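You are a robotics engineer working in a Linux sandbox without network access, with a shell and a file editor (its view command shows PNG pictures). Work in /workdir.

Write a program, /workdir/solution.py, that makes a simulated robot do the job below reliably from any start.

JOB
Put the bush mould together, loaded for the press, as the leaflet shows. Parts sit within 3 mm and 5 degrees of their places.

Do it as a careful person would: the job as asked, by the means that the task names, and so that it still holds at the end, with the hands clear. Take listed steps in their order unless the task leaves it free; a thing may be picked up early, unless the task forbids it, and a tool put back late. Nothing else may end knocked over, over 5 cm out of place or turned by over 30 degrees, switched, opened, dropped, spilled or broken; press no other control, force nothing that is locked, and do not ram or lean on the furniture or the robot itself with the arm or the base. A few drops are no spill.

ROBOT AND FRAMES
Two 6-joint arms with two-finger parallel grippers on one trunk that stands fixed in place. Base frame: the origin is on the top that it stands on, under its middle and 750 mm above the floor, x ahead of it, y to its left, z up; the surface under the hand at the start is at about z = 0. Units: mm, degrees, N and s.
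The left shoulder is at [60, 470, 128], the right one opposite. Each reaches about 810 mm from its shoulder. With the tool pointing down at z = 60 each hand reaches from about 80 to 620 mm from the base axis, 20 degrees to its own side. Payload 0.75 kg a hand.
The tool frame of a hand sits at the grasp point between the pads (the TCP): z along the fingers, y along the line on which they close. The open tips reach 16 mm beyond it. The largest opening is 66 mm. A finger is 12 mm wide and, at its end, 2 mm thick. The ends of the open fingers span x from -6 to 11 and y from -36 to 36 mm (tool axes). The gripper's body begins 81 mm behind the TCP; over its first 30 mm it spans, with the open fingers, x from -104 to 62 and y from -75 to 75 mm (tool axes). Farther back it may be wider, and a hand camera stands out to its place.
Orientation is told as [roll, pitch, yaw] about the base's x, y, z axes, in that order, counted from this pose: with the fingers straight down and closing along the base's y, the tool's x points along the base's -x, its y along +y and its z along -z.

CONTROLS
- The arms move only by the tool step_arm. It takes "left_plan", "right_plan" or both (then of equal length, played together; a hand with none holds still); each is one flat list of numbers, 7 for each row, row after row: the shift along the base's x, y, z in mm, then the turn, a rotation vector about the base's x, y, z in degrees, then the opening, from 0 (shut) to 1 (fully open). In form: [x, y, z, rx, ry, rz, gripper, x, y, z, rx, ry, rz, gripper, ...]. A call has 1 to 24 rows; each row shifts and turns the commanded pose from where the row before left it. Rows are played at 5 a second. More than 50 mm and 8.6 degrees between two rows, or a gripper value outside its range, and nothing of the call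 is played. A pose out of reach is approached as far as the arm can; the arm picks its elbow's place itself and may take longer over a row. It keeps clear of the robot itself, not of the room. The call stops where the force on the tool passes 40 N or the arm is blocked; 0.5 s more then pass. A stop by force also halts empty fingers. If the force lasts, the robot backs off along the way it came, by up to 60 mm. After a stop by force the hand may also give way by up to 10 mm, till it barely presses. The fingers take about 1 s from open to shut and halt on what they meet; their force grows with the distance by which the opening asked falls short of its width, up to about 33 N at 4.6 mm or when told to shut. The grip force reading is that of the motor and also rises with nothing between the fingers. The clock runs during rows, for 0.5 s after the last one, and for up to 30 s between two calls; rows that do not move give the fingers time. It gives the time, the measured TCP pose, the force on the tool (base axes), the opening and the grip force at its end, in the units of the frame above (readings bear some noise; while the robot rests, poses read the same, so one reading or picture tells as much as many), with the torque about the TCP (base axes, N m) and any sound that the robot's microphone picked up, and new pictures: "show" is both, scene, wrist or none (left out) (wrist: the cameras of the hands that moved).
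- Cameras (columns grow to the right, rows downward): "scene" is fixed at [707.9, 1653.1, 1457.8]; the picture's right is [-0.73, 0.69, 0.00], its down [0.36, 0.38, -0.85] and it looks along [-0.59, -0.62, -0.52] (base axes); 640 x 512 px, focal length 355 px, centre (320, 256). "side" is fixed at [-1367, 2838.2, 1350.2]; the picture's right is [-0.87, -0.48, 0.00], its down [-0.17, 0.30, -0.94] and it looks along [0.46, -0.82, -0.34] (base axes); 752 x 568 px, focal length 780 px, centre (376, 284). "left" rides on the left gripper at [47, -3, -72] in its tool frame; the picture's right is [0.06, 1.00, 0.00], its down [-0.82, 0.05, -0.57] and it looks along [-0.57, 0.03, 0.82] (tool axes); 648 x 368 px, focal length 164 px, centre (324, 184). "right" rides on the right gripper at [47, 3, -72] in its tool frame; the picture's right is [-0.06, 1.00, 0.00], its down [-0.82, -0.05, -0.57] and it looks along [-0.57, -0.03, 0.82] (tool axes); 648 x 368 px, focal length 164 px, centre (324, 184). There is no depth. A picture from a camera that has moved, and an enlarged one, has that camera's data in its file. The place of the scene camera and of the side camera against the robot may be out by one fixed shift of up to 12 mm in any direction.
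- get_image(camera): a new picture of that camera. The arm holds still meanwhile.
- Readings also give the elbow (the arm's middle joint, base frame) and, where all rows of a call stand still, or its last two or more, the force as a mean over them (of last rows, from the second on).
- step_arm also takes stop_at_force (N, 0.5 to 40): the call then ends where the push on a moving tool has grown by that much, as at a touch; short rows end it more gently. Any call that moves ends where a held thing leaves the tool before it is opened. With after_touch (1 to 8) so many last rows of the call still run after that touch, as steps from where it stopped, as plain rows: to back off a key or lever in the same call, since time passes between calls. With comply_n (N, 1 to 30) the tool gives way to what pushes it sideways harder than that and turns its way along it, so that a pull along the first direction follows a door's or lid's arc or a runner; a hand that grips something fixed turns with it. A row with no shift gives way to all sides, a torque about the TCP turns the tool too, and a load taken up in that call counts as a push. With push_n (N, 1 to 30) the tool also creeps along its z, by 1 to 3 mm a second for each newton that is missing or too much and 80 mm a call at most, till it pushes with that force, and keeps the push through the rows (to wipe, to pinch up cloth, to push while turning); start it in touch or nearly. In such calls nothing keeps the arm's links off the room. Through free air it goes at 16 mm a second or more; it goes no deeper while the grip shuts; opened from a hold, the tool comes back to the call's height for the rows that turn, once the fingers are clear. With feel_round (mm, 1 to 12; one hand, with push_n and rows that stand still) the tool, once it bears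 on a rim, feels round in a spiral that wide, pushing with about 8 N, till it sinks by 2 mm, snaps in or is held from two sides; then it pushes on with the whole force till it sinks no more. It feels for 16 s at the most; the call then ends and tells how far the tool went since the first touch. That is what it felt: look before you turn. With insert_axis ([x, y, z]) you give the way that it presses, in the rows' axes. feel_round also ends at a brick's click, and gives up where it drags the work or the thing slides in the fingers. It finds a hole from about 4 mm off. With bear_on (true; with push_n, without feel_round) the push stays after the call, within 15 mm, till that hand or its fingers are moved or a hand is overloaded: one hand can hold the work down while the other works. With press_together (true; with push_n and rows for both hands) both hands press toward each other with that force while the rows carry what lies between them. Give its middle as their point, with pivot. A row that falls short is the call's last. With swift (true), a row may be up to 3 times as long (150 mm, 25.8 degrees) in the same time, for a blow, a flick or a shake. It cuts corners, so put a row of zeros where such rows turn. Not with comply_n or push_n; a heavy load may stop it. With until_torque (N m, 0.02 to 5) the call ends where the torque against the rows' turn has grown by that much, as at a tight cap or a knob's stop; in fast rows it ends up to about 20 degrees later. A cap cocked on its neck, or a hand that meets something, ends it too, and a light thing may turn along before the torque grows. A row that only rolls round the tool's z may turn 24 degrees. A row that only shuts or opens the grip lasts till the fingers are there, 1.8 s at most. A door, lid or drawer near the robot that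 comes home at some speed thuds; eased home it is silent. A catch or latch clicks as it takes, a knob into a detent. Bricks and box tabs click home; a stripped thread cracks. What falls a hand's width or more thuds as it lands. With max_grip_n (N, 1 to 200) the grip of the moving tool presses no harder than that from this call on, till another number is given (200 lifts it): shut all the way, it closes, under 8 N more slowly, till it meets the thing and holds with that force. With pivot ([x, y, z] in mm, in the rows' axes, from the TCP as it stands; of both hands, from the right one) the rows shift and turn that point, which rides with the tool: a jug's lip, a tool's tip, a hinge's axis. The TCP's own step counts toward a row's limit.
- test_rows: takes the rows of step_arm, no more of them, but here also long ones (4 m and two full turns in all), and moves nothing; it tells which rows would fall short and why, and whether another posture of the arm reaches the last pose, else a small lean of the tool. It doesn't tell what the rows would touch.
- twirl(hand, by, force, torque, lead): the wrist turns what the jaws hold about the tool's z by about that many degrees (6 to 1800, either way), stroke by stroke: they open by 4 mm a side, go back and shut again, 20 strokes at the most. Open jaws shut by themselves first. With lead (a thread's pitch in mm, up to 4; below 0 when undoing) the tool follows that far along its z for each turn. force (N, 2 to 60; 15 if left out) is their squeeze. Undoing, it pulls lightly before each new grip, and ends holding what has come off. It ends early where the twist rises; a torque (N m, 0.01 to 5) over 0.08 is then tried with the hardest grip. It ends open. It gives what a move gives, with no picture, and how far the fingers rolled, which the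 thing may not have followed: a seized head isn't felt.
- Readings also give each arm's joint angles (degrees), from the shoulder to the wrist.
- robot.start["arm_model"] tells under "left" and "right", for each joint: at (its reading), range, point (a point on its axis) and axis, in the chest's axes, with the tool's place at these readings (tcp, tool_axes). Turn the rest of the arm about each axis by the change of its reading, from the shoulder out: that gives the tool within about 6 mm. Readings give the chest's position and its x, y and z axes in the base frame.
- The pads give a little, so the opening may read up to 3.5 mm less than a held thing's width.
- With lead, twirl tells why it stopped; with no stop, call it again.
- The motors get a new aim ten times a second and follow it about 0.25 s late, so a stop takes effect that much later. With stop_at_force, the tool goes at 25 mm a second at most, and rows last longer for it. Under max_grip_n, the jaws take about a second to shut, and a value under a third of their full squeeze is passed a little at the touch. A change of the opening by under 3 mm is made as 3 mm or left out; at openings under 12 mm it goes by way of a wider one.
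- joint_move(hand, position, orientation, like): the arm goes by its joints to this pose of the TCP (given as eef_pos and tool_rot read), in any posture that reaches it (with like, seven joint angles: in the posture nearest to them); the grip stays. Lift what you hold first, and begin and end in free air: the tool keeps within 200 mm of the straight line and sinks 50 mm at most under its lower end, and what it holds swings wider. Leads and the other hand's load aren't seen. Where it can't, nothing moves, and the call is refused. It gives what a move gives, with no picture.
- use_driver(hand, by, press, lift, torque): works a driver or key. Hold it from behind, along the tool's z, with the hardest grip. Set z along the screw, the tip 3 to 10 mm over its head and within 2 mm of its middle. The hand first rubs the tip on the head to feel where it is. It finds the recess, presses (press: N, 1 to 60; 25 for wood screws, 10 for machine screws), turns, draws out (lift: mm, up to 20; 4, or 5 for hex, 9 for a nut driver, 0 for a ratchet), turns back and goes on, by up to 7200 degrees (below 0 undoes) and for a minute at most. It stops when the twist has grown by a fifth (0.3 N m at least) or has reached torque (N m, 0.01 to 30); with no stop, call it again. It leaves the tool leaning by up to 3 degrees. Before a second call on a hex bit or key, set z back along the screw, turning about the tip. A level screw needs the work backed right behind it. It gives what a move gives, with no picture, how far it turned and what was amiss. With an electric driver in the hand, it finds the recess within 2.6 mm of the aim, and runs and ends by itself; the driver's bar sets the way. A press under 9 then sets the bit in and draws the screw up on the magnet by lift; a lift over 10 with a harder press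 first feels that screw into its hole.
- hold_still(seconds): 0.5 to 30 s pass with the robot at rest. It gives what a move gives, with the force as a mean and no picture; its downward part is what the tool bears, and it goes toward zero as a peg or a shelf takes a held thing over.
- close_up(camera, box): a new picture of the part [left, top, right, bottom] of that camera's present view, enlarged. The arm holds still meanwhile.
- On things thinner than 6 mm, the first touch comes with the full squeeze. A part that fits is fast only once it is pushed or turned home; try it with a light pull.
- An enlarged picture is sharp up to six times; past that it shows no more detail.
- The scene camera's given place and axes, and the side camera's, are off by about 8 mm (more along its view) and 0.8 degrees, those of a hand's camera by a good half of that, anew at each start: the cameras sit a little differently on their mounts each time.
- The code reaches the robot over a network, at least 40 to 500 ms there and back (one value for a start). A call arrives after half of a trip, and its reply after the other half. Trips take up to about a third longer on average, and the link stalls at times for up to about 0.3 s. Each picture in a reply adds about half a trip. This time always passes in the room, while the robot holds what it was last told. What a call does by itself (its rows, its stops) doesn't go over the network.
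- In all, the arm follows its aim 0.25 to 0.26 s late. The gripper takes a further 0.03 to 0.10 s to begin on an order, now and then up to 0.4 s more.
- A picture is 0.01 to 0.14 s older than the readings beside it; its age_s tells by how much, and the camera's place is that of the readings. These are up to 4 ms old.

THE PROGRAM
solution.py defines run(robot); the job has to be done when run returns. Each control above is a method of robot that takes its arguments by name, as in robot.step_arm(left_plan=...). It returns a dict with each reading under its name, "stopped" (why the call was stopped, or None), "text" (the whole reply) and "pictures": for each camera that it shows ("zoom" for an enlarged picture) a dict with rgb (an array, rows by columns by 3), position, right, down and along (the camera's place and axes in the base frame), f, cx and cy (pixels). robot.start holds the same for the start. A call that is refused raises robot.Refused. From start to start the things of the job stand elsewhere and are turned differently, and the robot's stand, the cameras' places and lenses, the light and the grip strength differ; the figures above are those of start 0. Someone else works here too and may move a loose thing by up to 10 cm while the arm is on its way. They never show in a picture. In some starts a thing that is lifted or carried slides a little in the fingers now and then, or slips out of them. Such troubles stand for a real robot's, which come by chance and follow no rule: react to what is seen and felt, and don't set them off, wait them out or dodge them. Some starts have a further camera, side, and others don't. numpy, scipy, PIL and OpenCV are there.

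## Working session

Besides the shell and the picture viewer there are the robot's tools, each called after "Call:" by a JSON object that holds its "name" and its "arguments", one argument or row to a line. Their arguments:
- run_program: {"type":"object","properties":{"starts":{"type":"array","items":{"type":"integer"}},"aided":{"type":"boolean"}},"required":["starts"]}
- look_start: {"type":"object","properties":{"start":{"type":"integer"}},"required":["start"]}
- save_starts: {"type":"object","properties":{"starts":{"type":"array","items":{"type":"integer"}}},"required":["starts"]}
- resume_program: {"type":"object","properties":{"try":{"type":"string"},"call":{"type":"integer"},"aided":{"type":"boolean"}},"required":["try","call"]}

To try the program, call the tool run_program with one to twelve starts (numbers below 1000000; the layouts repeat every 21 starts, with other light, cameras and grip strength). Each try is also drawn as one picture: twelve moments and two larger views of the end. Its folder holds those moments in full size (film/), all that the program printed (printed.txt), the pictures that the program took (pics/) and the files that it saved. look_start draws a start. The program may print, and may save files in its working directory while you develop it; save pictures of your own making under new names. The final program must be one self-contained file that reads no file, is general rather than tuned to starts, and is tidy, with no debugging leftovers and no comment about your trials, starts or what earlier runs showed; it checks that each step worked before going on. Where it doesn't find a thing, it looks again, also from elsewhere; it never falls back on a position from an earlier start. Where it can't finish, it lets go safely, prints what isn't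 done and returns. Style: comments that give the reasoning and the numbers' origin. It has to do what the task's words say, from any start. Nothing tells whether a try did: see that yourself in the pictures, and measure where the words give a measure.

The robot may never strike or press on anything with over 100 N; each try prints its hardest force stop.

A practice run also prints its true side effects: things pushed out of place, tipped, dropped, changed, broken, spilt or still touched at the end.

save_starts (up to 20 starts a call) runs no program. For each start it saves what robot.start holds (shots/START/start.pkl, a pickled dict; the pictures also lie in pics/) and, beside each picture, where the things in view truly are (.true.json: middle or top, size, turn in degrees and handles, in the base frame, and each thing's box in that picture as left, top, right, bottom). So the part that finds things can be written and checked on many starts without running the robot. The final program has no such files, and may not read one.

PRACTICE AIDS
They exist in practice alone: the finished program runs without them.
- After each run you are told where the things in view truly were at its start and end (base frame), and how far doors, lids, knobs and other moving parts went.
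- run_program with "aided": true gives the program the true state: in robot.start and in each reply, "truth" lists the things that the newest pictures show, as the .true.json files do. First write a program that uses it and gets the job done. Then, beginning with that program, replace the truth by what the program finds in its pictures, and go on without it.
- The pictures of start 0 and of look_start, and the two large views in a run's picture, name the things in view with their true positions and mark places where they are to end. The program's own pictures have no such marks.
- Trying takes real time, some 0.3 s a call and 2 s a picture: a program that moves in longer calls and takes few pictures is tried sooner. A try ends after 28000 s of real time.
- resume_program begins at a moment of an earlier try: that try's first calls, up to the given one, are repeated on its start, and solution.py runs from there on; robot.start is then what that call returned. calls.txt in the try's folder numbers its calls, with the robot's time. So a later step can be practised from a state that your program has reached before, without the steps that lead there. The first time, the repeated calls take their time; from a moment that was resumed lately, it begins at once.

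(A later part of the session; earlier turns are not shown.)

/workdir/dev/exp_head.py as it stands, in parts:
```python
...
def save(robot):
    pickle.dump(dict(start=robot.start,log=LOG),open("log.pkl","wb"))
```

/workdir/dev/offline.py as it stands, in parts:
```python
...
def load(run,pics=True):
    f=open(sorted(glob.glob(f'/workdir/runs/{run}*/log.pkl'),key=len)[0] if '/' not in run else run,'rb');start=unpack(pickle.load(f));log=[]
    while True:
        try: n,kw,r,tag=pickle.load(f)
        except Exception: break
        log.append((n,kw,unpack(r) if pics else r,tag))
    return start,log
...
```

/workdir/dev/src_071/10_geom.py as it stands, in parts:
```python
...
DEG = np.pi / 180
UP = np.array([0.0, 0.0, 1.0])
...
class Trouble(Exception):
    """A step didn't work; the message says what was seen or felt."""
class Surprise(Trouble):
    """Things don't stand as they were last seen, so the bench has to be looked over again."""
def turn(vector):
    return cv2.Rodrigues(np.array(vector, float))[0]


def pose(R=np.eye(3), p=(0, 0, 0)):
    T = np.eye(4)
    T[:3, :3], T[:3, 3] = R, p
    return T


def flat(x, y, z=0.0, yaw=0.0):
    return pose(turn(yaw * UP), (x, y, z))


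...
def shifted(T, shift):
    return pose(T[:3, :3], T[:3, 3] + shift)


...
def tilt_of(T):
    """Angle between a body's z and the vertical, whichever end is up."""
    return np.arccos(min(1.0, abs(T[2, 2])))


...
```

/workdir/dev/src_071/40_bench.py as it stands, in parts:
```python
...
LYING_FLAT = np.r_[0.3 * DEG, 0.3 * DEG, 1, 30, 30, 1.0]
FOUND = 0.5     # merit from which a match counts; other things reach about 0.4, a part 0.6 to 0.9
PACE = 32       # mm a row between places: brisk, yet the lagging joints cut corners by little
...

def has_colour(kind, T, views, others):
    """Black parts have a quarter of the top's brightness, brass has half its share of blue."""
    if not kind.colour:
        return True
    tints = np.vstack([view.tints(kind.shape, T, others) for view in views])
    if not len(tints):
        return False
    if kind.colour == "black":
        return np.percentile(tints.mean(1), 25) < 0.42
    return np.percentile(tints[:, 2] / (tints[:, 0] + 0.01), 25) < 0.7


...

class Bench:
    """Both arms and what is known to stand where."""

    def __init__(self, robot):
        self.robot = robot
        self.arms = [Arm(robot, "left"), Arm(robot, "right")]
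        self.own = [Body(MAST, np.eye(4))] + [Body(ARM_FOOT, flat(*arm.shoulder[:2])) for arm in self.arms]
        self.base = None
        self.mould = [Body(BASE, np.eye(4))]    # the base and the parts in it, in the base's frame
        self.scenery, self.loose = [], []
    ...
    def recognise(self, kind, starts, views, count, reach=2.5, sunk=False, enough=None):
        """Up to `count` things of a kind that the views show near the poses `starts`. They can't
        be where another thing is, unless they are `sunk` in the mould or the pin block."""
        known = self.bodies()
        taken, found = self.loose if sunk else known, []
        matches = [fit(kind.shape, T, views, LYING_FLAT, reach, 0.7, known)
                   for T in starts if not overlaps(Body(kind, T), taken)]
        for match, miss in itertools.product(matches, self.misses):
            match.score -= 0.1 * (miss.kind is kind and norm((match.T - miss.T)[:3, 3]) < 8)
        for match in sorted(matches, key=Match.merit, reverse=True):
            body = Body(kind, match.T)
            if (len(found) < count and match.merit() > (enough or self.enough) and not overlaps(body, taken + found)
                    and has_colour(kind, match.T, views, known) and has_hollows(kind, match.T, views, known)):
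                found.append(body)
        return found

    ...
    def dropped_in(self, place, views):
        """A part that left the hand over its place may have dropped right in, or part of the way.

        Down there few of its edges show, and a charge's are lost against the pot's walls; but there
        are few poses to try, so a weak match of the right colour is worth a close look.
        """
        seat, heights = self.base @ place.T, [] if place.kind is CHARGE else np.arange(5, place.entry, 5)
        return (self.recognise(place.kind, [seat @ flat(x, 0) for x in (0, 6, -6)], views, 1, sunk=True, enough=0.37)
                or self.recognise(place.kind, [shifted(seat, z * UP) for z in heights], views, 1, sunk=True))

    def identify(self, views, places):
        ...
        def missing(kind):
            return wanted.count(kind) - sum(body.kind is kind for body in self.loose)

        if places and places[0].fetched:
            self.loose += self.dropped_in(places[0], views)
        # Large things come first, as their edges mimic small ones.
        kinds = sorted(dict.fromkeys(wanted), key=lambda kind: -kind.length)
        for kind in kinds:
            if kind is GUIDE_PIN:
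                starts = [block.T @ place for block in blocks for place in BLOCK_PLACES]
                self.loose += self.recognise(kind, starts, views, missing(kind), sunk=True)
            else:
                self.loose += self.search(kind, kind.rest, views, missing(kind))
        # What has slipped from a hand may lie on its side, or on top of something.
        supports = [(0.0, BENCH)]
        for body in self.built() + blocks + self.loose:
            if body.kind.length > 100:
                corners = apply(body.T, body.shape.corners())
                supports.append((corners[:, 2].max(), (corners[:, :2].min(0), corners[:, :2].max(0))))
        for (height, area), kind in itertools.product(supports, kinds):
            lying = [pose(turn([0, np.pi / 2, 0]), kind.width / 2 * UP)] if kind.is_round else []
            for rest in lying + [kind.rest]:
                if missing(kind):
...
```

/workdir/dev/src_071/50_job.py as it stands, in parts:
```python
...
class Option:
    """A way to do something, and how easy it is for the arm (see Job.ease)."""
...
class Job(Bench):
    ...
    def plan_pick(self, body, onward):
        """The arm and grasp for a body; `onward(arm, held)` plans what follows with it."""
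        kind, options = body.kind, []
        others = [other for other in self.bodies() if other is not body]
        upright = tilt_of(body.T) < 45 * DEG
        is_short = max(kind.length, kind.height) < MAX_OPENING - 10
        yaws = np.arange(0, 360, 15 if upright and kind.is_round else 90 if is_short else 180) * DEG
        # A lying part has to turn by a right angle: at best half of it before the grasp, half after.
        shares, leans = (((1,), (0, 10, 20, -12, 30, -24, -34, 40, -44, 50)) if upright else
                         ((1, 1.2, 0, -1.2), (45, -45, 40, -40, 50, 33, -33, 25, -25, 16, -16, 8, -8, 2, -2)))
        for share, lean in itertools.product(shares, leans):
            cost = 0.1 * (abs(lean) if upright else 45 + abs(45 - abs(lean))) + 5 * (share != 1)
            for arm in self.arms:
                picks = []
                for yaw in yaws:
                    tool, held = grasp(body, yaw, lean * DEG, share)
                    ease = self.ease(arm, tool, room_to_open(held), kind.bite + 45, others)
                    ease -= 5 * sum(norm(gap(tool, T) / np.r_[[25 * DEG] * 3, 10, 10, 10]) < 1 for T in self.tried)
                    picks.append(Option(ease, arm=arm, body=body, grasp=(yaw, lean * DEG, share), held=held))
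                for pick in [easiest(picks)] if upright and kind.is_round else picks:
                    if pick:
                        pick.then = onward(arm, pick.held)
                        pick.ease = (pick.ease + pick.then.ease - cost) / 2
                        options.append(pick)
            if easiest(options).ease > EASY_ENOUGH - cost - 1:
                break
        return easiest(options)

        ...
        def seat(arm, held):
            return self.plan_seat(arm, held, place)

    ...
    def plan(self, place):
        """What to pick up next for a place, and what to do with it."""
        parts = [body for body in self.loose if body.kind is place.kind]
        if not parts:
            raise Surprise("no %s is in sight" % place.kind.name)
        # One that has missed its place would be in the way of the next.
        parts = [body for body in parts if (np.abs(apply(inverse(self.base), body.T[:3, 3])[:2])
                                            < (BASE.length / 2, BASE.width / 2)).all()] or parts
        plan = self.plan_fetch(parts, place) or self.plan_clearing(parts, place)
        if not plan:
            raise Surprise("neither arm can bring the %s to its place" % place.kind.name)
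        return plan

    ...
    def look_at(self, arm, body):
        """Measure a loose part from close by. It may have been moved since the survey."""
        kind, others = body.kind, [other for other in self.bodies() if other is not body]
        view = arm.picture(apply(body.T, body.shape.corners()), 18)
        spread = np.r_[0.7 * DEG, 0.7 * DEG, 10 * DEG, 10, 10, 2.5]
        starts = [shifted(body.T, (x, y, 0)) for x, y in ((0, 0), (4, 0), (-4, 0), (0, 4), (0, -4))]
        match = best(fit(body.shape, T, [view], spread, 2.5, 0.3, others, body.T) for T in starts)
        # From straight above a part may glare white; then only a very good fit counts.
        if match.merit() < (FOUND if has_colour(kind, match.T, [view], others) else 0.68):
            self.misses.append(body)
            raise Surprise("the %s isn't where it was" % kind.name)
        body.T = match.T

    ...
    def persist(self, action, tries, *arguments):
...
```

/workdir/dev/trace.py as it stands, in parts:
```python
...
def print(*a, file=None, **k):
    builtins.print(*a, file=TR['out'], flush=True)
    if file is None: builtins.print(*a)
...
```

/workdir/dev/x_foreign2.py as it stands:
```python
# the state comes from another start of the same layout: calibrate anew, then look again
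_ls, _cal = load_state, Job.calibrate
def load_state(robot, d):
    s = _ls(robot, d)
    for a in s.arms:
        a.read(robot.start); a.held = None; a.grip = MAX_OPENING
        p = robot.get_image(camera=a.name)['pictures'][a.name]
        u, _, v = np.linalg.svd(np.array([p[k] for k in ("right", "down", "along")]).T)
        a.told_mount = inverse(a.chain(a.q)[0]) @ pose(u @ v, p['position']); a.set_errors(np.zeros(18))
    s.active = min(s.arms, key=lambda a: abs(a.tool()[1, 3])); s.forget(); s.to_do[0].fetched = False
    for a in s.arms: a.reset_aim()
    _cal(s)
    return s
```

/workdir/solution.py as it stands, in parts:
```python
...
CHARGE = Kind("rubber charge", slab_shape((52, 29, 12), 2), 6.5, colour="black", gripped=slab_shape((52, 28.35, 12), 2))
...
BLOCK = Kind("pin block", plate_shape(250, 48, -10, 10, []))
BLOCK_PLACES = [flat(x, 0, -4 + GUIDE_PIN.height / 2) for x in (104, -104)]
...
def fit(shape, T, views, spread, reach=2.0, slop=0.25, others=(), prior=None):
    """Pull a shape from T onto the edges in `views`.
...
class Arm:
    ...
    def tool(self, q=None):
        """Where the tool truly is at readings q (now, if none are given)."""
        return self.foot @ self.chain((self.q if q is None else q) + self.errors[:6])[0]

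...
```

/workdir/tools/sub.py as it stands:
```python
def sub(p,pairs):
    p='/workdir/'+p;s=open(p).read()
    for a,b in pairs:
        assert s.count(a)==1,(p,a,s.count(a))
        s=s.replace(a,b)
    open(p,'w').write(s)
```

View /tmp/v.png

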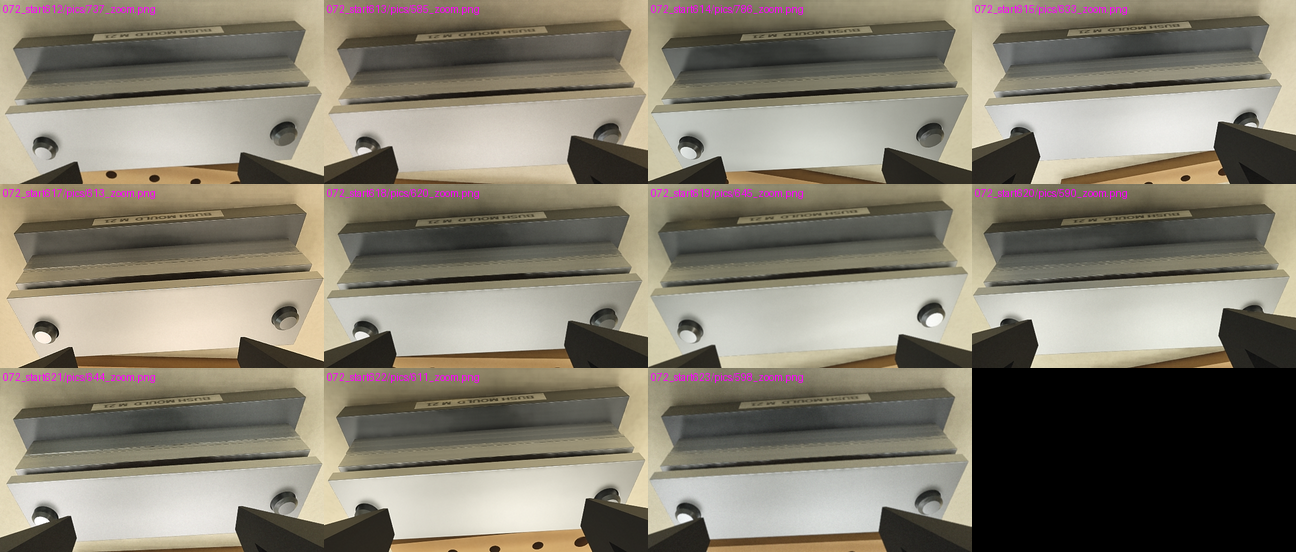

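View /workdir/runs/072_start616/film.png

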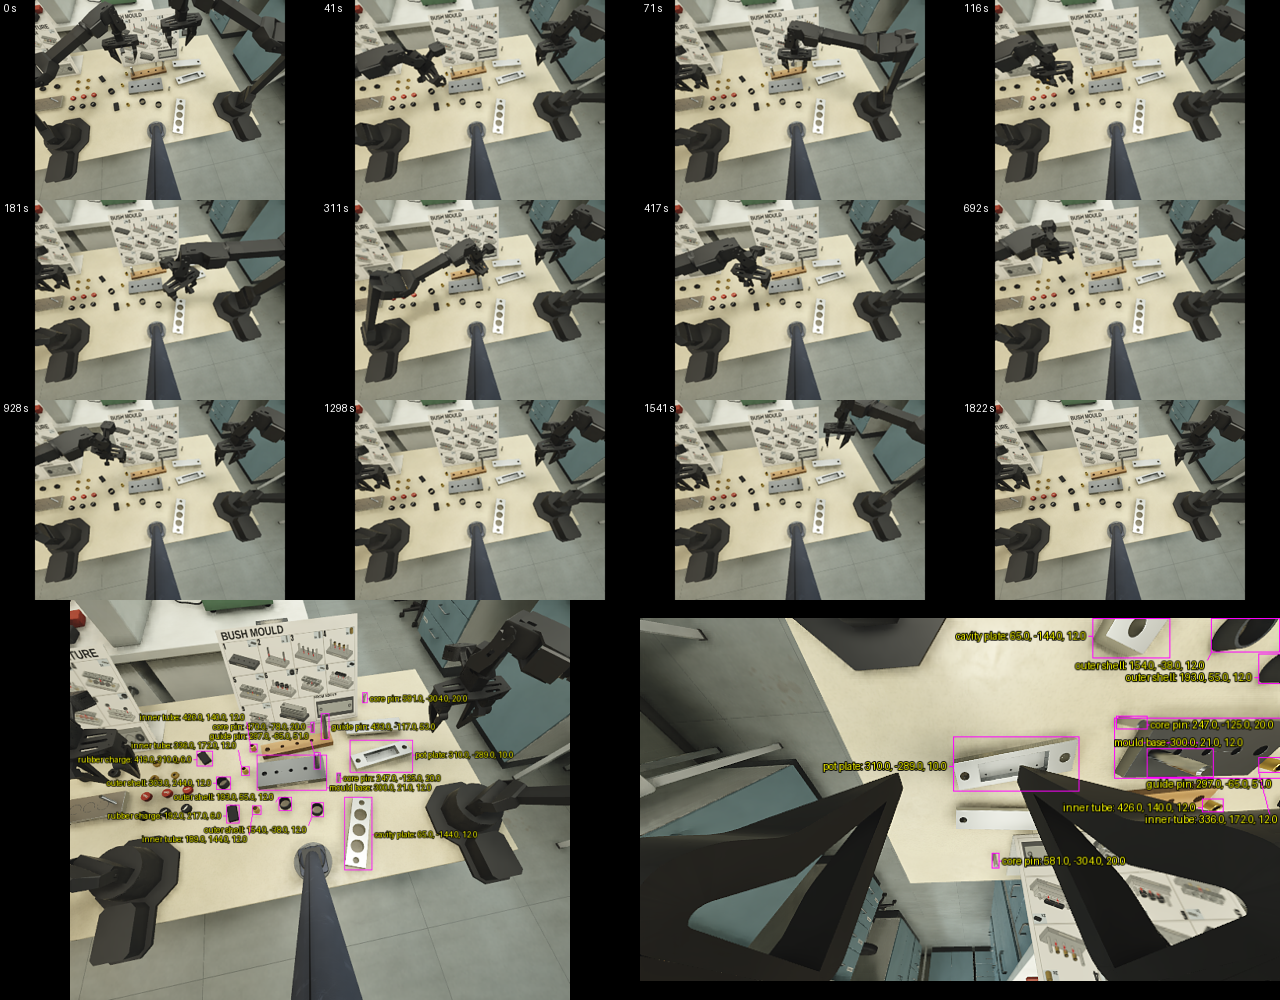

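```bash
cd /workdir; cat > /tmp/pk.py <<'E'
import sys,glob,json,numpy as np
from PIL import Image
run=sys.argv[1]; P=np.array([float(x) for x in sys.argv[2:5]]); lo,hi=int(sys.argv[5]),int(sys.argv[6]); out=[]
for f in sorted(glob.glob('/workdir/runs/%s/pics/*.json'%run)):
    n=int(f.split('/')[-1].split('_')[0])
    if not lo<=n<=hi or 'true' in f: continue
    c=json.load(open(f)); 
    try: d=P-np.array(c['position']); z=d@np.array(c['along']); u=c['cx']+c['f']*(d@np.array(c['right']))/z; v=c['cy']+c['f']*(d@np.array(c['down']))/z
    except Exception as e: print(c.keys()); break
    im=Image.open(f[:-4]+'png')
    if z>0 and 40<u<im.width-40 and 40<v<im.height-40:
        r=c['f']*75/z; out.append((z,n,im.crop((u-r,v-r,u+r,v+r)).resize((300,300))))
out=sorted(out,key=lambda x:x[0])[:4]; M=Image.new('RGB',(300*len(out),300))
for i,o in enumerate(out): M.paste(o[2],(300*i,0))
print([o[1] for o in out]); M.save('/tmp/v.png')
E
python3 /tmp/pk.py 072_start616 430 -117 40 105 260; cat src/20_vision.py
```

```text
[202, 220, 161, 106]
# ---------------------------------------------------------------- pictures

WIDTH, HEIGHT, FOCAL = 648, 368, 163.5      # a hand camera's whole picture
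FAINT = 2.5     # grey levels a pixel: an edge this steep counts half (grain is about 0.7)


class View:
    """One picture with the arm's state. Its camera pose follows the arm's calibration."""

    def __init__(self, arm, picture):
        self.arm, self.q, self.opening = arm, arm.q.copy(), arm.opening
        self.f, self.centre = picture["f"], np.array([picture["cx"], picture["cy"]]) - 0.5
        self.rgb = np.asarray(picture["rgb"])
        self.smooth = cv2.GaussianBlur(self.rgb.astype(np.float32), (0, 0), 0.7)
        self.update()
        # Which pixels show no finger, with room for the camera's place being a little off.
        self.free = np.ones((HEIGHT, WIDTH), np.uint8)
        for frame in finger_frames(self.opening):
            outline = self.project(apply(self.tool @ frame, FINGER.points[FINGER.points[:, 2] > -50]))
            cv2.fillConvexPoly(self.free, cv2.convexHull(outline.astype(np.int32)), 0)
        self.free = cv2.erode(self.free, np.ones((int(self.f / 50) + 3,) * 2))
        self.table = np.percentile(self.smooth[::8, ::8].reshape(-1, 3), 75, axis=0) + 1

    def update(self):
        self.tool = self.arm.tool(self.q)
        self.camera = self.tool @ self.arm.mount

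    def align(self, seen, known):
        """Take it that the camera is off, where it has a thing at `seen` that stands at `known`."""
        self.tool, self.camera = (known @ inverse(seen) @ T for T in (self.tool, self.camera))

    def pixels(self, local):
        return local[..., :2] / np.maximum(local[..., 2:], 1.0) * self.f + self.centre

    def project(self, points):
        return self.pixels(apply(inverse(self.camera), points))

    def scale(self, points):
        """Pixels to a millimetre at these points."""
        return self.f / np.maximum((points - self.camera[:3, 3]) @ self.camera[:3, 2], 20)

    def ground(self, uv, height):
        """Where the rays through these pixels meet a level plane (3 m off, near the horizon)."""
        rays = unit(np.c_[(uv - self.centre) / self.f, np.ones(len(uv))]) @ self.camera[:3, :3].T
        return self.camera[:2, 3] + rays[:, :2] * (height - self.camera[2, 3]) / np.minimum(rays[:, 2:], -0.08)

    def covers(self, points):
        local = apply(inverse(self.camera), points)
        uv = self.pixels(local)
        return local[:, 2].max() > 20 and (uv.max(0) > 0).all() and (uv.min(0) < (WIDTH, HEIGHT)).all()

    def sees(self, points, others=()):
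        """Which points lie in the picture and behind neither a finger nor one of `others`."""
        uv = self.project(points)
        free = ((uv > 2) & (uv < (WIDTH - 3, HEIGHT - 3))).all(-1)
        fingers = [(FINGER, self.tool @ frame) for frame in finger_frames(self.opening)]
        free[free] = in_sight(self.camera[:3, 3], points[free], fingers + solids_of(others))
        return free

    def samples(self, shape, T, others):
        """The edge points of a shape at T that show here, and their normals in the picture."""
        points, along = shape.edges(apply(inverse(T), self.camera[:3, 3]))
        points, along = apply(T, points), along @ T[:3, :3].T
        if others is not None:
            seen = self.sees(points, others)
            points, along = points[seen], along[seen]
        uv = self.project(points)
        normals = unit(self.project(points + 0.1 * along) - uv)[:, ::-1] * (1, -1)
        return points, uv, normals

    def tints(self, shape, T, others):
        """Colours within a shape's outline, as shares of the table's (most of any picture)."""
        solid = shape.solids[0]
        points = apply(T, solid.middle + 0.9 * (solid.points - solid.middle))
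        points = points[self.sees(points, others)]
        return lookup(self.smooth, self.project(points)[None])[0] / self.table if len(points) else np.zeros((0, 3))

    def edge_peaks(self, uv, normals, reach):
        """Along each normal: the sub-pixel offsets of the edges and how much each counts."""
        steps = np.arange(-reach - 2, reach + 3)[None, :, None]
        profile = sum(lookup(self.smooth, (uv + k * normals[:, ::-1] * (1, -1))[:, None]
                             + steps * normals[:, None]) for k in (-1.5, 0, 1.5)) / 3
        slope = np.sqrt(((profile[:, 2:] - profile[:, :-2]) ** 2).mean(2)) / 2
        a, b, c = slope[:, :-2], slope[:, 1:-1], slope[:, 2:]
        peak = (b >= a) & (b > c)
        offsets = np.arange(-reach, reach + 1) + peak * 0.5 * (a - c) / np.minimum(a - 2 * b + c, -1e-6)
        # Sharpening puts weaker echoes beside an edge; they count by their share of it.
        echo = b / np.maximum(cv2.dilate(slope, np.ones((1, 7)))[:, 1:-1], 1e-3)
        return offsets, peak * echo * b ** 2 / (b ** 2 + FAINT ** 2)


def lookup(image, uv):
    uv = uv.astype(np.float32)
    return cv2.remap(image, uv[..., 0], uv[..., 1], cv2.INTER_LINEAR, borderMode=cv2.BORDER_REPLICATE)


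class Match:
    """A shape's pose in pictures: `score` is the share of its `count` edge points found."""

    def __init__(self, T, score=0.0, count=0, information=None):
        self.T, self.score, self.count, self.information = T, score, count, information

    def merit(self):
        return self.score * self.count / (self.count + 20)


def fit(shape, T, views, spread, reach=2.0, slop=0.25, others=(), prior=None):
    """Pull a shape from T onto the edges in `views`.

    Each sample is drawn to the edges within `reach` mm, then to ever nearer ones, down to
    `slop` mm or a pixel. `spread` is how far the pose may be from `prior` (T if none is given),
    as a nudge.
    """
    prior = T if prior is None else prior
    stiffness = np.diag(1 / np.square(spread)) if np.ndim(spread) == 1 else np.linalg.inv(spread)
    views = [view for view in views if view.covers(apply(T, shape.corners()))]
    if not views:
        return Match(T)
    scale = np.median([view.scale(T[:3, 3]) for view in views])
    first, last = max(1.0, reach * scale), max(1.0, slop * scale)
    for width in np.r_[np.geomspace(max(first, last), last, int(np.log(first / last + 1) / 0.45) + 2), last]:
        rows = []
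        for view in views:
            points, uv, normals = view.samples(shape, T, others)
            if len(points):
                local = apply(inverse(view.camera), points)
                pull = np.c_[normals, -(normals * local[:, :2]).sum(1) / local[:, 2]]
                pull = view.f / local[:, 2:] * pull @ view.camera[:3, :3].T
                rows.append((np.c_[np.cross(points - T[:3, 3], pull), pull],
                             *view.edge_peaks(uv, normals, int(2.5 * width) + 1)))
        if not rows:
            return Match(T)
        J, offsets, strength = (np.vstack(column) for column in zip(*rows))
        x, back = np.zeros(6), gap(prior, T)
        for _ in range(3):
            w = strength * np.exp(-0.5 * ((offsets - (J @ x)[:, None]) / width) ** 2)
            total = w.sum(1)
            # Neighbouring samples share their errors, so four count as one reading.
            weighted = J.T * (total / (total + 0.2)) / (4 * width ** 2)
            information = weighted @ J
            x = np.linalg.solve(information + stiffness,
                                weighted @ ((w * offsets).sum(1) / (total + 1e-9)) + stiffness @ back)
        T = nudge(T, x)
    return Match(T, float(w.max(1).mean()), len(J), information)


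def best(matches):
    """The best of some matches; one that rests on few edge points counts for less."""
    return max(matches, key=Match.merit, default=Match(np.eye(4)))


def edge_map(views, height, low, size, step):
    """The views' edges laid on a level plane, where only those at its height coincide.

    Each is a complex number with twice the gradient's angle, so dark on light is the same as
    light on dark, and a length that saturates at 1, so faint edges count as much as strong ones.
    """
    total, weight = np.zeros(size[::-1], np.complex64), np.full(size[::-1], 1e-3, np.float32)
    for view in views:
        outline = (view.ground(np.array([(0, 0), (WIDTH, 0), (0, HEIGHT), (WIDTH, HEIGHT)]), height) - low) / step
        (x0, y0), (x1, y1) = (np.clip(v, 0, size).astype(int) for v in (outline.min(0), outline.max(0)))
        if min(x1 - x0, y1 - y0) < 5:
            continue
        x, y = np.meshgrid(low[0] + step * np.arange(x0, x1), low[1] + step * np.arange(y0, y1))
        grid = np.dstack([x, y, np.full_like(x, height)])
        uv, scale = view.project(grid), view.scale(grid)
        blur = 0.7 * step * np.median(scale)
        image = lookup(cv2.GaussianBlur(view.smooth, (0, 0), blur) if blur > 0.8 else view.smooth, uv)
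        gx, gy = (cv2.Sobel(image, cv2.CV_32F, i, 1 - i, scale=1 / 8) for i in (1, 0))
        # Near and steep views tell more than far and slanting ones.
        share = cv2.remap(view.free, *np.moveaxis(uv.astype(np.float32), 2, 0), cv2.INTER_NEAREST)
        share = share * (scale * np.abs(unit(grid - view.camera[:3, 3])[..., 2]) ** 2) ** 2
        field = (gx * gx - gy * gy + 2j * gx * gy).mean(2) / ((gx * gx + gy * gy).mean(2) + FAINT ** 2)
        total[y0:y1, x0:x1] += share * field
        weight[y0:y1, x0:x1] += share
    return total / weight


def candidates(shape, rest, yaws, views, low, high, count):
    """Likely poses of a shape that lies as `rest`, between the corners `low` and `high`: where
    its outline from above best covers the views' edges. `yaws` is the angle it may be turned by."""
    points, along = shape.edges(apply(inverse(rest), (0, 0, 1e4)))
    points, along = apply(rest, points), along @ rest[:3, :3].T
    level = np.abs(along[:, 2]) < 0.1
    top = level & (np.abs(points[:, 2] - np.percentile(points[level, 2], 70, method="nearest")) < 3)
    points, along = points[top], along[top]
    place, normal = points[:, 0] + 1j * points[:, 1], along[:, 1] - 1j * along[:, 0]
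    radius = np.abs(place).max()
    step = max(0.8, radius / 45)
    low = np.array(low, float) - radius
    size = np.array([cv2.getOptimalDFTSize(int(v)) for v in (np.array(high) + radius - low) / step])
    spectrum = fft2(edge_map(views, points[:, 2].mean(), low, size, step))
    scores, turns = np.zeros(size[::-1], np.float32), np.zeros(size[::-1])
    # From one turn to the next the outline's far end moves by two cells.
    for yaw in np.arange(0, yaws + 1e-6, 2 * step / radius):
        cells = place * np.exp(1j * yaw) / step
        template = np.zeros(size[::-1], np.complex64)
        np.add.at(template, (np.rint(cells.imag).astype(int), np.rint(cells.real).astype(int)),
                  (normal * np.exp(1j * yaw)) ** 2 / len(place))
        score = ifft2(spectrum * fft2(template).conj()).real
        turns[score > scores] = yaw
        scores = np.maximum(scores, score)
    rim = int(radius / step)
    peaks = scores >= np.maximum(cv2.dilate(scores, np.ones((9, 9))), 0.12)
    rows, columns = np.array(np.nonzero(peaks[rim:-rim, rim:-rim])) + rim
    return [flat(*(low + step * np.array([columns[i], rows[i]])), 0, turns[rows[i], columns[i]]) @ rest
            for i in np.argsort(-scores[rows, columns])[:count]]
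```

View /tmp/v.png

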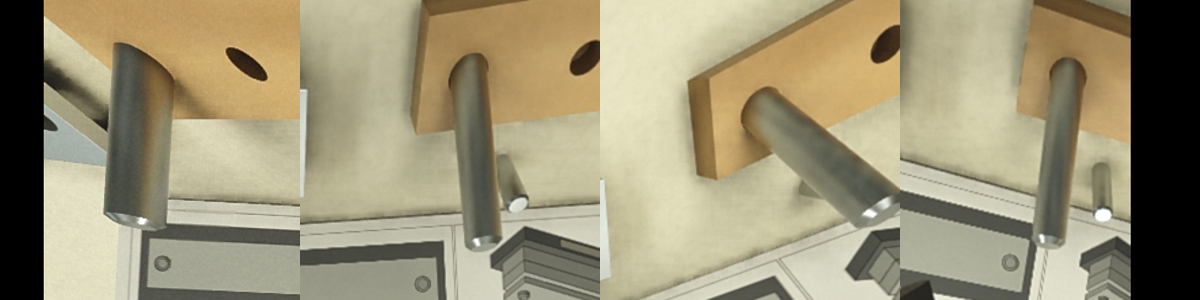

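```bash
cd /workdir; for s in 614; do awk '{printf "%s%s ", $1, ($4=="close_up"?"c":($4=="step_arm"?"s":($4=="get_image"?"g":$4)))} END{print ""}' runs/072_start$s/calls.txt | tr ' ' '\n' | sed -n '470,731p' | tr '\n' ' ' | fold -w 200; done; echo; ls runs/072_start614/film; awk '{printf "%s%s ", $1, ($4=="close_up"?"c":($4=="step_arm"?"s":($4=="get_image"?"g":$4)))} END{print ""}' runs/072_start616/calls.txt | tr ' ' '\n' | sed -n '66,125p' | tr '\n' ' '; ls runs/025_start28/states; cat dev/offline.py | head -40
```

```text
470s 471s 472s 473s 474s 475s 476s 477s 478s 479s 480s 481joint_move 482s 483c 484c 485s 486c 487c 488s 489c 490c 491s 492c 493c 494s 495c 496c 497s 498s 499c 500c 501s 502c 503c 504s 505c 506c 507s 5
08c 509c 510s 511c 512c 513s 514s 515c 516s 517s 518s 519s 520s 521s 522s 523s 524s 525joint_move 526s 527c 528c 529s 530c 531c 532s 533c 534c 535s 536c 537c 538s 539c 540c 541s 542s 543c 544c 545s 54
6c 547c 548s 549c 550c 551s 552c 553c 554s 555c 556c 557s 558s 559c 560s 561s 562s 563s 564s 565s 566s 567s 568s 569g 570s 571s 572s 573s 574s 575s 576g 577s 578g 579s 580g 581s 582g 583s 584g 585s 58
6s 587s 588s 589s 590c 591c 592s 593s 594c 595s 596s 597s 598s 599s 600s 601s 602s 603s 604c 605s 606s 607s 608s 609s 610s 611c 612s 613c 614s 615c 616s 617c 618s 619s 620s 621s 622s 623s 624s 625s 62
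6s 627s 628c 629s 630s 631s 632s 633s 634s 635s 636s 637s 638c 639c 640s 641c 642c 643s 644c 645c 646s 647c 648c 649s 650c 651c 652s 653s 654c 655c 656s 657c 658c 659s 660c 661c 662s 663c 664c 665s 66
6c 667c 668s 669s 670s 671c 672s 673s 674s 675s 676s 677s 678s 679s 680c 681s 682s 683s 684s 685s 686s 687s 688s 689s 690c 691s 692s 693c 694s 695c 696s 697s 698s 699c 700s 701s 702s 703s 704s 705s 70
6s 707s 708g 709s 710s 711s 712s 713s 714s 715g 716s 717g 718s 719g 720s 721g 722s 723s 724s 725s 726s 727c 728c 729s 730s 731s 
00_0s.png
01_44s.png
02_81s.png
03_163s.png
04_229s.png
05_322s.png
06_447s.png
07_615s.png
08_802s.png
09_1013s.png
10_1183s.png
11_1346s.png
66c 67s 68c 69c 70s 71c 72c 73s 74s 75c 76s 77s 78s 79s 80s 81s 82s 83s 84s 85joint_move 86s 87c 88c 89s 90c 91c 92s 93c 94c 95s 96c 97c 98s 99c 100c 101s 102s 103c 104c 105s 106c 107c 108s 109c 110c 111s 112c 113c 114s 115c 116c 117s 118c 119c 120s 121c 122c 123s 124c 125c 0041.pkl
0104.pkl
0116.pkl
0175.pkl
0188.pkl
0313.pkl
0337.pkl
0359.pkl
0395.pkl
0419.pkl
0443.pkl
0456.pkl
0583.pkl
0610.pkl
0640.pkl
0649.pkl
0706.pkl
0740.pkl
0759.pkl
0781.pkl
# load the sources as one module for offline work
import glob,pickle,sys,time,os
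_src=''.join(open(f).read() for f in sorted(glob.glob('/workdir/src/[0-8]*.py')))
exec(compile(_src,'/workdir/dev/_all.py','exec'))
open('/workdir/dev/_all.py','w').write(_src)
np.set_printoptions(precision=2,suppress=True,linewidth=200)
class FakeRobot:
    def __init__(s,start): s.start=start
def tile(ims,cols):
    ims=list(ims)
    while len(ims)%cols: ims.append(np.zeros_like(ims[0]))
    return np.vstack([np.hstack(ims[i:i+cols]) for i in range(0,len(ims),cols)])
def show(ims,cols=3,name='/tmp/v.png'): cv2.imwrite(name,tile(ims,cols)[...,::-1])
def draw(view,shape,T,others=(),im=None,col=None):
    im=view.rgb.copy() if im is None else im
    P,uv,n=view.samples(shape,T,others)
    if len(P)==0: return im
    off,st=view.edge_peaks(uv,n,3);w=(st*np.exp(-.5*off**2)).max(1)
    for p,k in zip(uv,w):
        if 0<=p[0]<647 and 0<=p[1]<367: cv2.circle(im,(int(round(p[0])),int(round(p[1]))),1,col or ((0,255,0) if k>.4 else (255,0,0)),-1)
    return im
def label(im,t): cv2.putText(im,t,(4,16),0,.5,(255,0,255),1,cv2.LINE_AA);return im
def unpack(r):
    if r.get('pictures'):
        r['pictures']={k:dict(v,rgb=cv2.imdecode(v['rgb'],1)) for k,v in r['pictures'].items()}
    return r
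def load(run,pics=True):
    f=open(sorted(glob.glob(f'/workdir/runs/{run}*/log.pkl'),key=len)[0] if '/' not in run else run,'rb');start=unpack(pickle.load(f));log=[]
    while True:
        try: n,kw,r,tag=pickle.load(f)
        except Exception: break
        log.append((n,kw,unpack(r) if pics else r,tag))
    return start,log
class Replay:
    class Refused(Exception): pass
    def __init__(s,run): s.start,s.log=load(run);s.i=0
    def __getattr__(s,name):
        def call(**kw):
            n,k,r,tag=s.log[s.i]
            if n!=name: raise RuntimeError(f'replay diverged at {s.i}: {name} vs {n}')
```

```bash
cd /workdir/tools; python3 - <<'E'
from sub import sub
sub('src/40_bench.py',[
('''FOUND = 0.5 ''','''ASKEW = np.r_[[5 * DEG] * 3, 4, 4, 4]
FOUND = 0.5 '''),
('''class Bench:
''','''def askew_in(mouth, kind):
    """Poses of a round part that has jammed in the mouth of a hole. With 1 mm of play it gets
    about 6 mm in, and leans by up to 30 degrees."""
    leans = [np.array([x, y, 0]) * 8 * DEG for x in range(-4, 5) for y in range(-4, 5) if 0 < x * x + y * y < 17]
    return [pose(turn(lean), mouth) @ flat(0, 0, kind.height / 2 - 6) for lean in leans]


class Bench:
'''),
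('''        matches = [fit(kind.shape, T, views, LYING_FLAT, reach, 0.7, known)
''','''        matches = [fit(kind.shape, T, views, ASKEW if is_askew(T) else LYING_FLAT, reach, 0.7, known)
'''),
('''def has_colour(''','''def is_askew(T):
    return 3 * DEG < tilt_of(T) < 45 * DEG


def has_colour('''),
('''        seat, heights = self.base @ place.T, [] if place.kind is CHARGE else np.arange(5, place.entry, 5)
        return (self.recognise(place.kind, [seat @ flat(x, 0) for x in (0, 6, -6)], views, 1, sunk=True, enough=0.37)
                or self.recognise(place.kind, [shifted(seat, z * UP) for z in heights], views, 1, sunk=True))
''','''        kind, seat = place.kind, self.base @ place.T
        raised = [shifted(seat, z * UP) for z in np.arange(5, place.entry, 5)] * (kind is not CHARGE)
        askew = askew_in(seat[:3, 3] + (place.entry - kind.height / 2) * UP, kind) * kind.is_round
        return (self.recognise(kind, [seat @ flat(x, 0) for x in (0, 6, -6)], views, 1, sunk=True, enough=0.37)
                or self.recognise(kind, raised + askew, views, 1, sunk=True))
'''),
('''                starts = [block.T @ place for block in blocks for place in BLOCK_PLACES]
                self.loose += self.recognise(kind, starts, views, missing(kind), sunk=True)
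''','''                starts = [block.T @ place for block in blocks for place in BLOCK_PLACES]
                askew = [T for start in starts for T in askew_in((*start[:2, 3], BLOCK.height), kind)]
                for poses in (starts, askew):
                    if missing(kind):
                        self.loose += self.recognise(kind, poses, views, missing(kind), sunk=True)
'''),
])
sub('src/50_job.py',[
('''                    picks.append(Option(ease, arm=arm''','''                    # The hand comes straight down, so it needs level jaws to get round a leaning part.
                    ease -= 60 * max(0, abs(tool[2, 1]) - 0.05)
                    picks.append(Option(ease, arm=arm'''),
('''        if not plan:
            raise Surprise("neither arm can bring''','''        if not plan:
            self.misses += parts
            raise Surprise("neither arm can bring'''),
('''        spread = np.r_[0.7 * DEG, 0.7 * DEG, 10 * DEG, 10, 10, 2.5]
''','''        spread = np.r_[[(2 if is_askew(body.T) else 0.7) * DEG] * 2, 10 * DEG, 10, 10, 2.5]
'''),
])
E
cd /workdir; grep -n "def tilt_of" -A3 src/10_geom.py; grep -n "^def turn" -A6 src/10_geom.py;  grep -n "^def pose" -A8 src/10_geom.py; sed -n '/^def overlaps/,/^$/p' src/35_room.py
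EXTRA=dev/x_foreign2.py ./resume.sh 025_start28:41; cat >> solution.py <<'E'
def _two(s):
    for _ in range(2):
        s.persist(s.fill, 5, s.to_do[0]); s.to_do, s.tried = s.to_do[1:], []
    raise Trouble('the test ends after the guide pins')
Job.assemble = _two
E
```

```text
65:def tilt_of(T):
66-    """Angle between a body's z and the vertical, whichever end is up."""
67-    return np.arccos(min(1.0, abs(T[2, 2])))
68-
16:def turn(vector):
17-    return cv2.Rodrigues(np.array(vector, float))[0]
18-
19-
20-def pose(R=np.eye(3), p=(0, 0, 0)):
21-    T = np.eye(4)
22-    T[:3, :3], T[:3, 3] = R, p
20:def pose(R=np.eye(3), p=(0, 0, 0)):
21-    T = np.eye(4)
22-    T[:3, :3], T[:3, 3] = R, p
23-    return T
24-
25-
26-def flat(x, y, z=0.0, yaw=0.0):
27-    return pose(turn(yaw * UP), (x, y, z))
28-
def overlaps(body, others):
    points = np.vstack([apply(T, s.middle + 0.7 * (s.points - s.middle)) for s, T in solids_of([body])])
    return any(solid.distance(apply(inverse(T), points)).min() < 0 for solid, T in solids_of(others))

2183 solution.py
```

Call:
{"name": "resume_program", "arguments": {
  "try": "072_start616",
  "call": 86,
  "aided": true
}}

```text
start 616: the program ran to its end; ended at 523 s after 198 calls; force stops 0; side effects: none; picture: runs/073_start616/film.png
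truly, at the start (base frame, mm): mould base middle [300.0, 21.0, 12.0], turned -92.0 degrees; guide pin middle [401.0, 90.0, 50.0], turned -86.0 degrees; guide pin middle [415.0, -118.0, 50.0], turned -86.0 degrees; core pin middle [470.0, -78.0, 20.0], turned 100.0 degrees; inner tube middle [336.0, 172.0, 12.0], turned 128.0 degrees; outer shell middle [154.0, -38.0, 12.0], turned -180.0 degrees; core pin middle [581.0, -304.0, 20.0], turned 165.0 degrees; inner tube middle [426.0, 140.0, 12.0], turned 152.0 degrees; outer shell middle [193.0, 55.0, 12.0], turned -102.0 degrees; core pin middle [247.0, -125.0, 20.0], turned 105.0 degrees; inner tube middle [189.0, 144.0, 12.0], turned 111.0 degrees; outer shell middle [303.0, 244.0, 12.0], turned 76.0 degrees; cavity plate middle [65.0, -144.0, 12.0], turned -20.0 degrees; pot plate middle [310.0, -289.0, 10.0], turned -82.0 degrees; rubber charge middle [192.0, 217.0, 6.0], turned -174.0 degrees; rubber charge middle [419.0, 310.0, 6.0], turned -150.0 degrees
truly, at the end (base frame, mm): mould base middle [300.0, 21.0, 12.0], turned -92.0 degrees; guide pin middle [297.0, -65.0, 51.0], turned -115.0 degrees; guide pin middle [304.0, 107.0, 51.0], turned -26.0 degrees; core pin middle [470.0, -78.0, 20.0], turned 100.0 degrees; inner tube middle [336.0, 172.0, 12.0], turned 128.0 degrees; outer shell middle [154.0, -38.0, 12.0], turned -180.0 degrees; core pin middle [581.0, -304.0, 20.0], turned 165.0 degrees; inner tube middle [426.0, 140.0, 12.0], turned 152.0 degrees; outer shell middle [193.0, 55.0, 12.0], turned -102.0 degrees; core pin middle [247.0, -125.0, 20.0], turned 105.0 degrees; inner tube middle [189.0, 144.0, 12.0], turned 111.0 degrees; outer shell middle [303.0, 244.0, 12.0], turned 76.0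 degrees; cavity plate middle [65.0, -144.0, 12.0], turned -20.0 degrees; pot plate middle [310.0, -289.0, 10.0], turned -82.0 degrees; rubber charge middle [192.0, 217.0, 6.0], turned -174.0 degrees; rubber charge middle [419.0, 310.0, 6.0], turned -150.0 degrees
The guide pin came to rest 20 mm above its place; aiming again.
Stopping, as the test ends after the guide pins. Not in the mould: core pin, core pin, core pin, inner tube, inner tube, inner tube, cavity plate, outer shell, outer shell, outer shell, pot plate, rubber charge, rubber charge, plunger plate.
```

```bash
cd /workdir; cut -c1-170 runs/073_start616/trace.txt | grep -v "slide z" | head -70; grep -o "('guide pin'[^)]*)" runs/073_start616/trace.txt; ls runs/073_start616/ann
```

```text
[  46  102s] calibrated [298.9  18.7] -92.6 [[-1.1, 0.2, -0.2, 3.7, 1.0, 1.5, -0.1, 0.3, 0.1, -3.7, -0.1, -8.4, -0.2, -0.2, 0.1, 0.9, 0.8, -0.0], [0.7, 0.2, -0.8, -2.4, 1
[  77  185s] stock: missing ['inner tube'] [299.4  19.2] [('pin block', [406, -16, 11]), ('leaflet', [497, 679, 0]), ('leaflet', [503, -44, -1]), ('cavity plate', [64, -1
[ 108  281s] stock: missing [] [298.7  19.1] [('pin block', [406, -16, 11]), ('leaflet', [501, -52, 3]), ('leaflet', [498, 678, 0]), ('cavity plate', [64, -145, 13]), ('p
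[ 108  282s] PLAN guide pin 86.0 left from [400.  87.] ease 19.4/18.6 lean 10 share 1 
[ 111  311s]   look [-0.   0.2 -0.1] deg [0.3 0.1 0.3] mm #0 merits 0.73/103
[ 113  314s]     step off 0.24 z 115.9 [ 0.1 -0.2  0.1] deg [-0.1  0.2 -0.9] mm F [ 0.8 -1.2  2.9] 
[ 114  315s]     step off 0.45 z 114.5 [ 0.  -0.3 -0.1] deg [ 0.2 -0.3  0.7] mm F [ 1.5 -0.7  2.6] 
[ 116  317s]     step off 0.99 z 89.3 [0.  0.1 0.2] deg [ 0.7  0.7 -0.3] mm F [ 0.3 -1.   3.2] 
[ 117  318s]     step off 1.82 z 88.9 [-0.4  0.7 -0.4] deg [-1.4 -0.8 -0.7] mm F [ 0.1 -2.2  2.4] 
[ 118  319s]     step off 0.67 z 87.9 [ 0.   0.2 -0. ] deg [ 0.4  0.6 -1.8] mm F [ 1.3 -0.7  2.5] 
[ 119  321s]   picked: opening 14.8 off [ 0.  -0.1  0.4] deg [-0.8  0.  -2.7] mm
[ 121  327s]   in hand [ 0.6  0.2 -0.1] deg [-0.3 -0.2  0.2] mm
[ 121  327s]   aim: base [-0.  -0.  -0.1] deg [ 0.7 -0.5  0.4] mm #1 merits 0.63/98 0.77/117 0.76/117 [68. 45. 41. -4. 83.  3.]
[ 123  332s]     step off 0.57 z 111.5 [-0.2  0.1  0. ] deg [-0.4  0.5  1. ] mm F [ 2.4 -4.5 -2.9] 
[ 124  334s]     step off 0.49 z 109.5 [-0.2 -0.4 -0.1] deg [-0.2 -0.1  2. ] mm F [  4.8 -11.6  -0.1] 
[ 125  335s]     step off 1.65 z 106.8 [-0.3 -0.1 -0.2] deg [-1.6 -0.4 -0.7] mm F [ 3.1 -5.  -2.1] 
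[ 126  337s]     step off 2.64 z 106.7 [ 0.4 -0.3  0.2] deg [-0.6  2.1 -0.8] mm F [ 1.8 -4.5 -2.9] 
[ 127  338s]     step off 0.75 z 107.8 [-0.2 -0.2 -0. ] deg [-1.1  0.1  0.3] mm F [  3.8 -10.6  -0.3] 
[ 128  340s]     step off 0.72 z 108.1 [-0.2 -0.3 -0.1] deg [-1.   0.   0.6] mm F [ 2.2 -6.5 -1.8] 
[ 129  342s]     step off 1.96 z 108.3 [-0.2 -0.8 -0.1] deg [0.8 0.2 0.8] mm F [ 4.2 -9.2 -1.5] 
[ 130  344s]     step off 0.24 z 108.4 [-0.2 -0.6  0.3] deg [-1.   0.1  0.9] mm F [ 3.  -7.8 -1.5] 
[ 131  345s]     step off 1.16 z 103.5 [-0.3 -0.6 -0.2] deg [-1.3 -0.6  1. ] mm F [  6.5 -11.9   0. ] (0,)
[ 132  347s]     step off 1.62 z 103.6 [-0.4 -0.5 -0.2] deg [-1.7 -0.7  2.6] mm F [ 2.1 -2.6 -1.9] (np.int64(0),)
[ 133  348s]     step off 1.42 z 103.7 [-0.3 -0.4 -0.2] deg [-1.9 -0.3 -0.1] mm F [ 1.5 -3.8 -1.7] 
[ 134  350s]     step off 1.42 z 104.0 [-0.3 -0.4 -0.2] deg [-1.9 -0.3 -0.1] mm F [ 1.3 -5.1 -1.8] 
[ 135  351s]     step off 1.42 z 104.3 [-0.3 -0.4 -0.1] deg [-1.8 -0.3  0. ] mm F [ 1.3 -5.  -3.2] 
[ 136  353s]     step off 1.52 z 104.6 [-0.2 -0.4 -0.2] deg [-2.1  0.1  0. ] mm F [ 0.4  0.5 -3.5] 
[ 137  354s]     step off 1.70 z 104.8 [-0.1 -0.4 -0.2] deg [-2.1  0.6 -0.1] mm F [-1.4  4.8 -5.5] 
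[ 138  355s]     step off 1.51 z 106.0 [-0.2 -0.4 -0.2] deg [-2.1  0.3  0.9] mm F [-2.9  6.3 -4.2] 
[ 139  357s]     step off 1.42 z 106.4 [-0.2 -0.4 -0.2] deg [-2.   0.2  0.1] mm F [ 0.9 -1.6 -3. ] 
[ 140  358s]     step off 1.44 z 107.0 [-0.3 -0.4 -0.2] deg [-2.   0.1  0.3] mm F [ 1.5  0.3 -3.4] 
[ 141  359s]     step off 1.46 z 107.3 [-0.3 -0.4 -0.2] deg [-2.   0.3  0.3] mm F [ 0.6 -0.8 -4.4] 
[ 142  361s]     step off 1.38 z 107.4 [-0.3 -0.4 -0.2] deg [-1.9  0.3  0.4] mm F [-0.2 -0.3 -3.7] 
[ 143  362s]     step off 1.36 z 107.8 [-0.3 -0.4 -0.2] deg [-1.9  0.3  0.8] mm F [ 0.  -1.2 -2.4] 
[ 144  364s]     step off 1.32 z 108.1 [-0.3 -0.4 -0.2] deg [-1.9  0.2  1.1] mm F [ 0.3 -0.8 -2.7] 
[ 144  364s]   enter: False
The guide pin came to rest 20 mm above its place; aiming again.
[ 148  372s]   in hand [-0.1  0.1  0. ] deg [ 0.1  0.  -0.1] mm
[ 148  372s]   aim: base [-0.  -0.  -0.1] deg [ 0.6 -0.7  0.2] mm #2 merits 0.70/100 0.77/113 0.75/113 [ 67.  45.  41.  -2.  83. -13.]
[ 150  375s]     step off 0.25 z 112.2 [-0.1 -0.  -0. ] deg [-0.3  0.2  2. ] mm F [  5.6 -14.8  -0.1] 
[ 151  377s]     step off 0.54 z 109.2 [-0.2 -0.1 -0. ] deg [0.4 0.1 2. ] mm F [  5.2 -14.1   0.5] 
[ 152  379s]     step off 0.47 z 106.5 [-0.2 -0.1 -0. ] deg [ 0.3  0.4 -0.7] mm F [  6.5 -13.3   0.3] 
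[ 153  380s]     step off 1.20 z 102.5 [-0.4  0.3  0. ] deg [-0.6 -0.2  0.3] mm F [  5.3 -13.3  -0.1] (0,)
[ 154  382s]     step off 0.49 z 101.9 [-0.4  0.2  0.1] deg [0.3 0.1 1.9] mm F [  4.7 -11.5  -0.7] (np.int64(0),)
[ 155  384s]     step off 0.10 z 99.3 [-0.4  0.2  0.1] deg [ 0.2  0.5 -0.1] mm F [ 3.2 -9.3 -0.1] (np.int64(4),)
[ 155  384s]   enter: True
[ 157  387s]   lower: True [-0.1  0.1 -0.1] deg [ 0.4 -0.1  0.9] mm F [ 3.7 -7.7 -2.2]
[ 162  396s]   SITS guide pin [-0.  0.  0.] deg [ 0.3 -0.   0. ] mm home 0.67 raised 0.68
[ 162  396s]        #3 merits 0.75/182 0.75/182 0.67/94
[ 162  396s] PLAN guide pin -86.0 right from [ 431. -119.] ease 19.0/21.1 lean 30 share 1 
[ 165  404s]   look [-0.1  0.7  0.1] deg [ 0.9  0.7 -1.3] mm #4 merits 0.65/111
[ 167  407s]     step off 0.72 z 116.4 [ 0.2  0.1 -0.1] deg [ 0.6 -0.5 -0.2] mm F [ 1.  -0.2  3.1] 
[ 168  408s]     step off 1.05 z 113.4 [ 0.2  0.5 -0.1] deg [-0.7 -0.7 -0.2] mm F [-0.4  0.1  2. ] 
[ 170  410s]     step off 0.63 z 88.8 [ 0.1  0.  -0. ] deg [-0.4  0.4  0.2] mm F [0.5 0.3 2. ] 
[ 171  412s]   picked: opening 14.8 off [ 0.1 -0.  -0.1] deg [-0.4 -0.1  0.1] mm
[ 174  423s]   in hand [ 0.2  0.2 -0.1] deg [-0.2 -0.3 -0.2] mm
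[ 174  424s]   aim: base [-0.   0.1 -0.1] deg [-0.2 -0.9 -0.3] mm #5 merits 0.61/99 0.76/82 0.73/82 [65. 36. 61.  6. 53. -7.]
[ 176  428s]     step off 1.00 z 113.4 [0.  0.2 0.1] deg [-0.7  0.2  0.3] mm F [0.9 2.5 0.4] 
[ 177  430s]     step off 0.86 z 108.7 [ 0.   0.1 -0. ] deg [ 0.4 -0.9 -1.4] mm F [0.4 2.3 1. ] 
[ 178  432s]     step off 1.16 z 108.3 [-0.   0.1 -0.2] deg [ 0.6 -1.  -1.8] mm F [-0.9 -1.3  0. ] 
[ 179  433s]     step off 1.59 z 109.1 [0.  0.4 0.5] deg [-0.9 -0.7 -1. ] mm F [-3.9 -8.1 -2. ] 
[ 180  435s]     step off 1.08 z 109.1 [ 0.4  0.2 -0.2] deg [ 1.2 -0.  -1. ] mm F [1.1 3.3 0.5] 
[ 181  437s]     step off 1.49 z 108.2 [-0.   0.4  0.4] deg [-0.5 -1.  -1.9] mm F [-1.2 -2.1 -0.7] 
[ 182  438s]     step off 1.03 z 108.7 [ 0.3  0.2 -0.2] deg [ 1.3 -0.6 -1.4] mm F [ 0.9  1.6 -0.5] 
[ 183  440s]     step off 1.34 z 108.6 [ 0.2  0.1 -0.2] deg [ 1.5 -0.6 -1.5] mm F [-0.6 -2.  -0.7] 
[ 184  441s]     step off 0.86 z 108.3 [0.3 0.4 0.4] deg [-0.2 -0.2 -0.7] mm F [-2.1 -4.6 -1.9] 
[ 185  443s]     step off 0.81 z 108.5 [0.3 0.2 0.6] deg [-0.   0.2  3.3] mm F [ 0.1 -1.   0.6] (0,)
[ 186  444s]     step off 0.54 z 102.2 [-0.2  0.2  0.3] deg [ 0.5 -0.3 -2.9] mm F [-1.2 -1.8  0.8] (np.int64(4),)
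[ 186  444s]   enter: True
[ 190  453s]   lower: True [-0.1 -0.2  0.2] deg [-0.1 -0.1 -0.2] mm F [-1.4 -4.   4.6]
('guide pin', [400, 86, 50])
('guide pin', [432, -119, 53], 'lying')
('guide pin', [400, 87, 50])
('guide pin', [431, -119, 54])
000_look_guide_pin.jpg
001_aim_guide_pin.jpg
002_aim_guide_pin.jpg
003_verify_guide_pin.jpg
004_look_guide_pin.jpg
005_aim_guide_pin.jpg
006_verify_guide_pin.jpg
```

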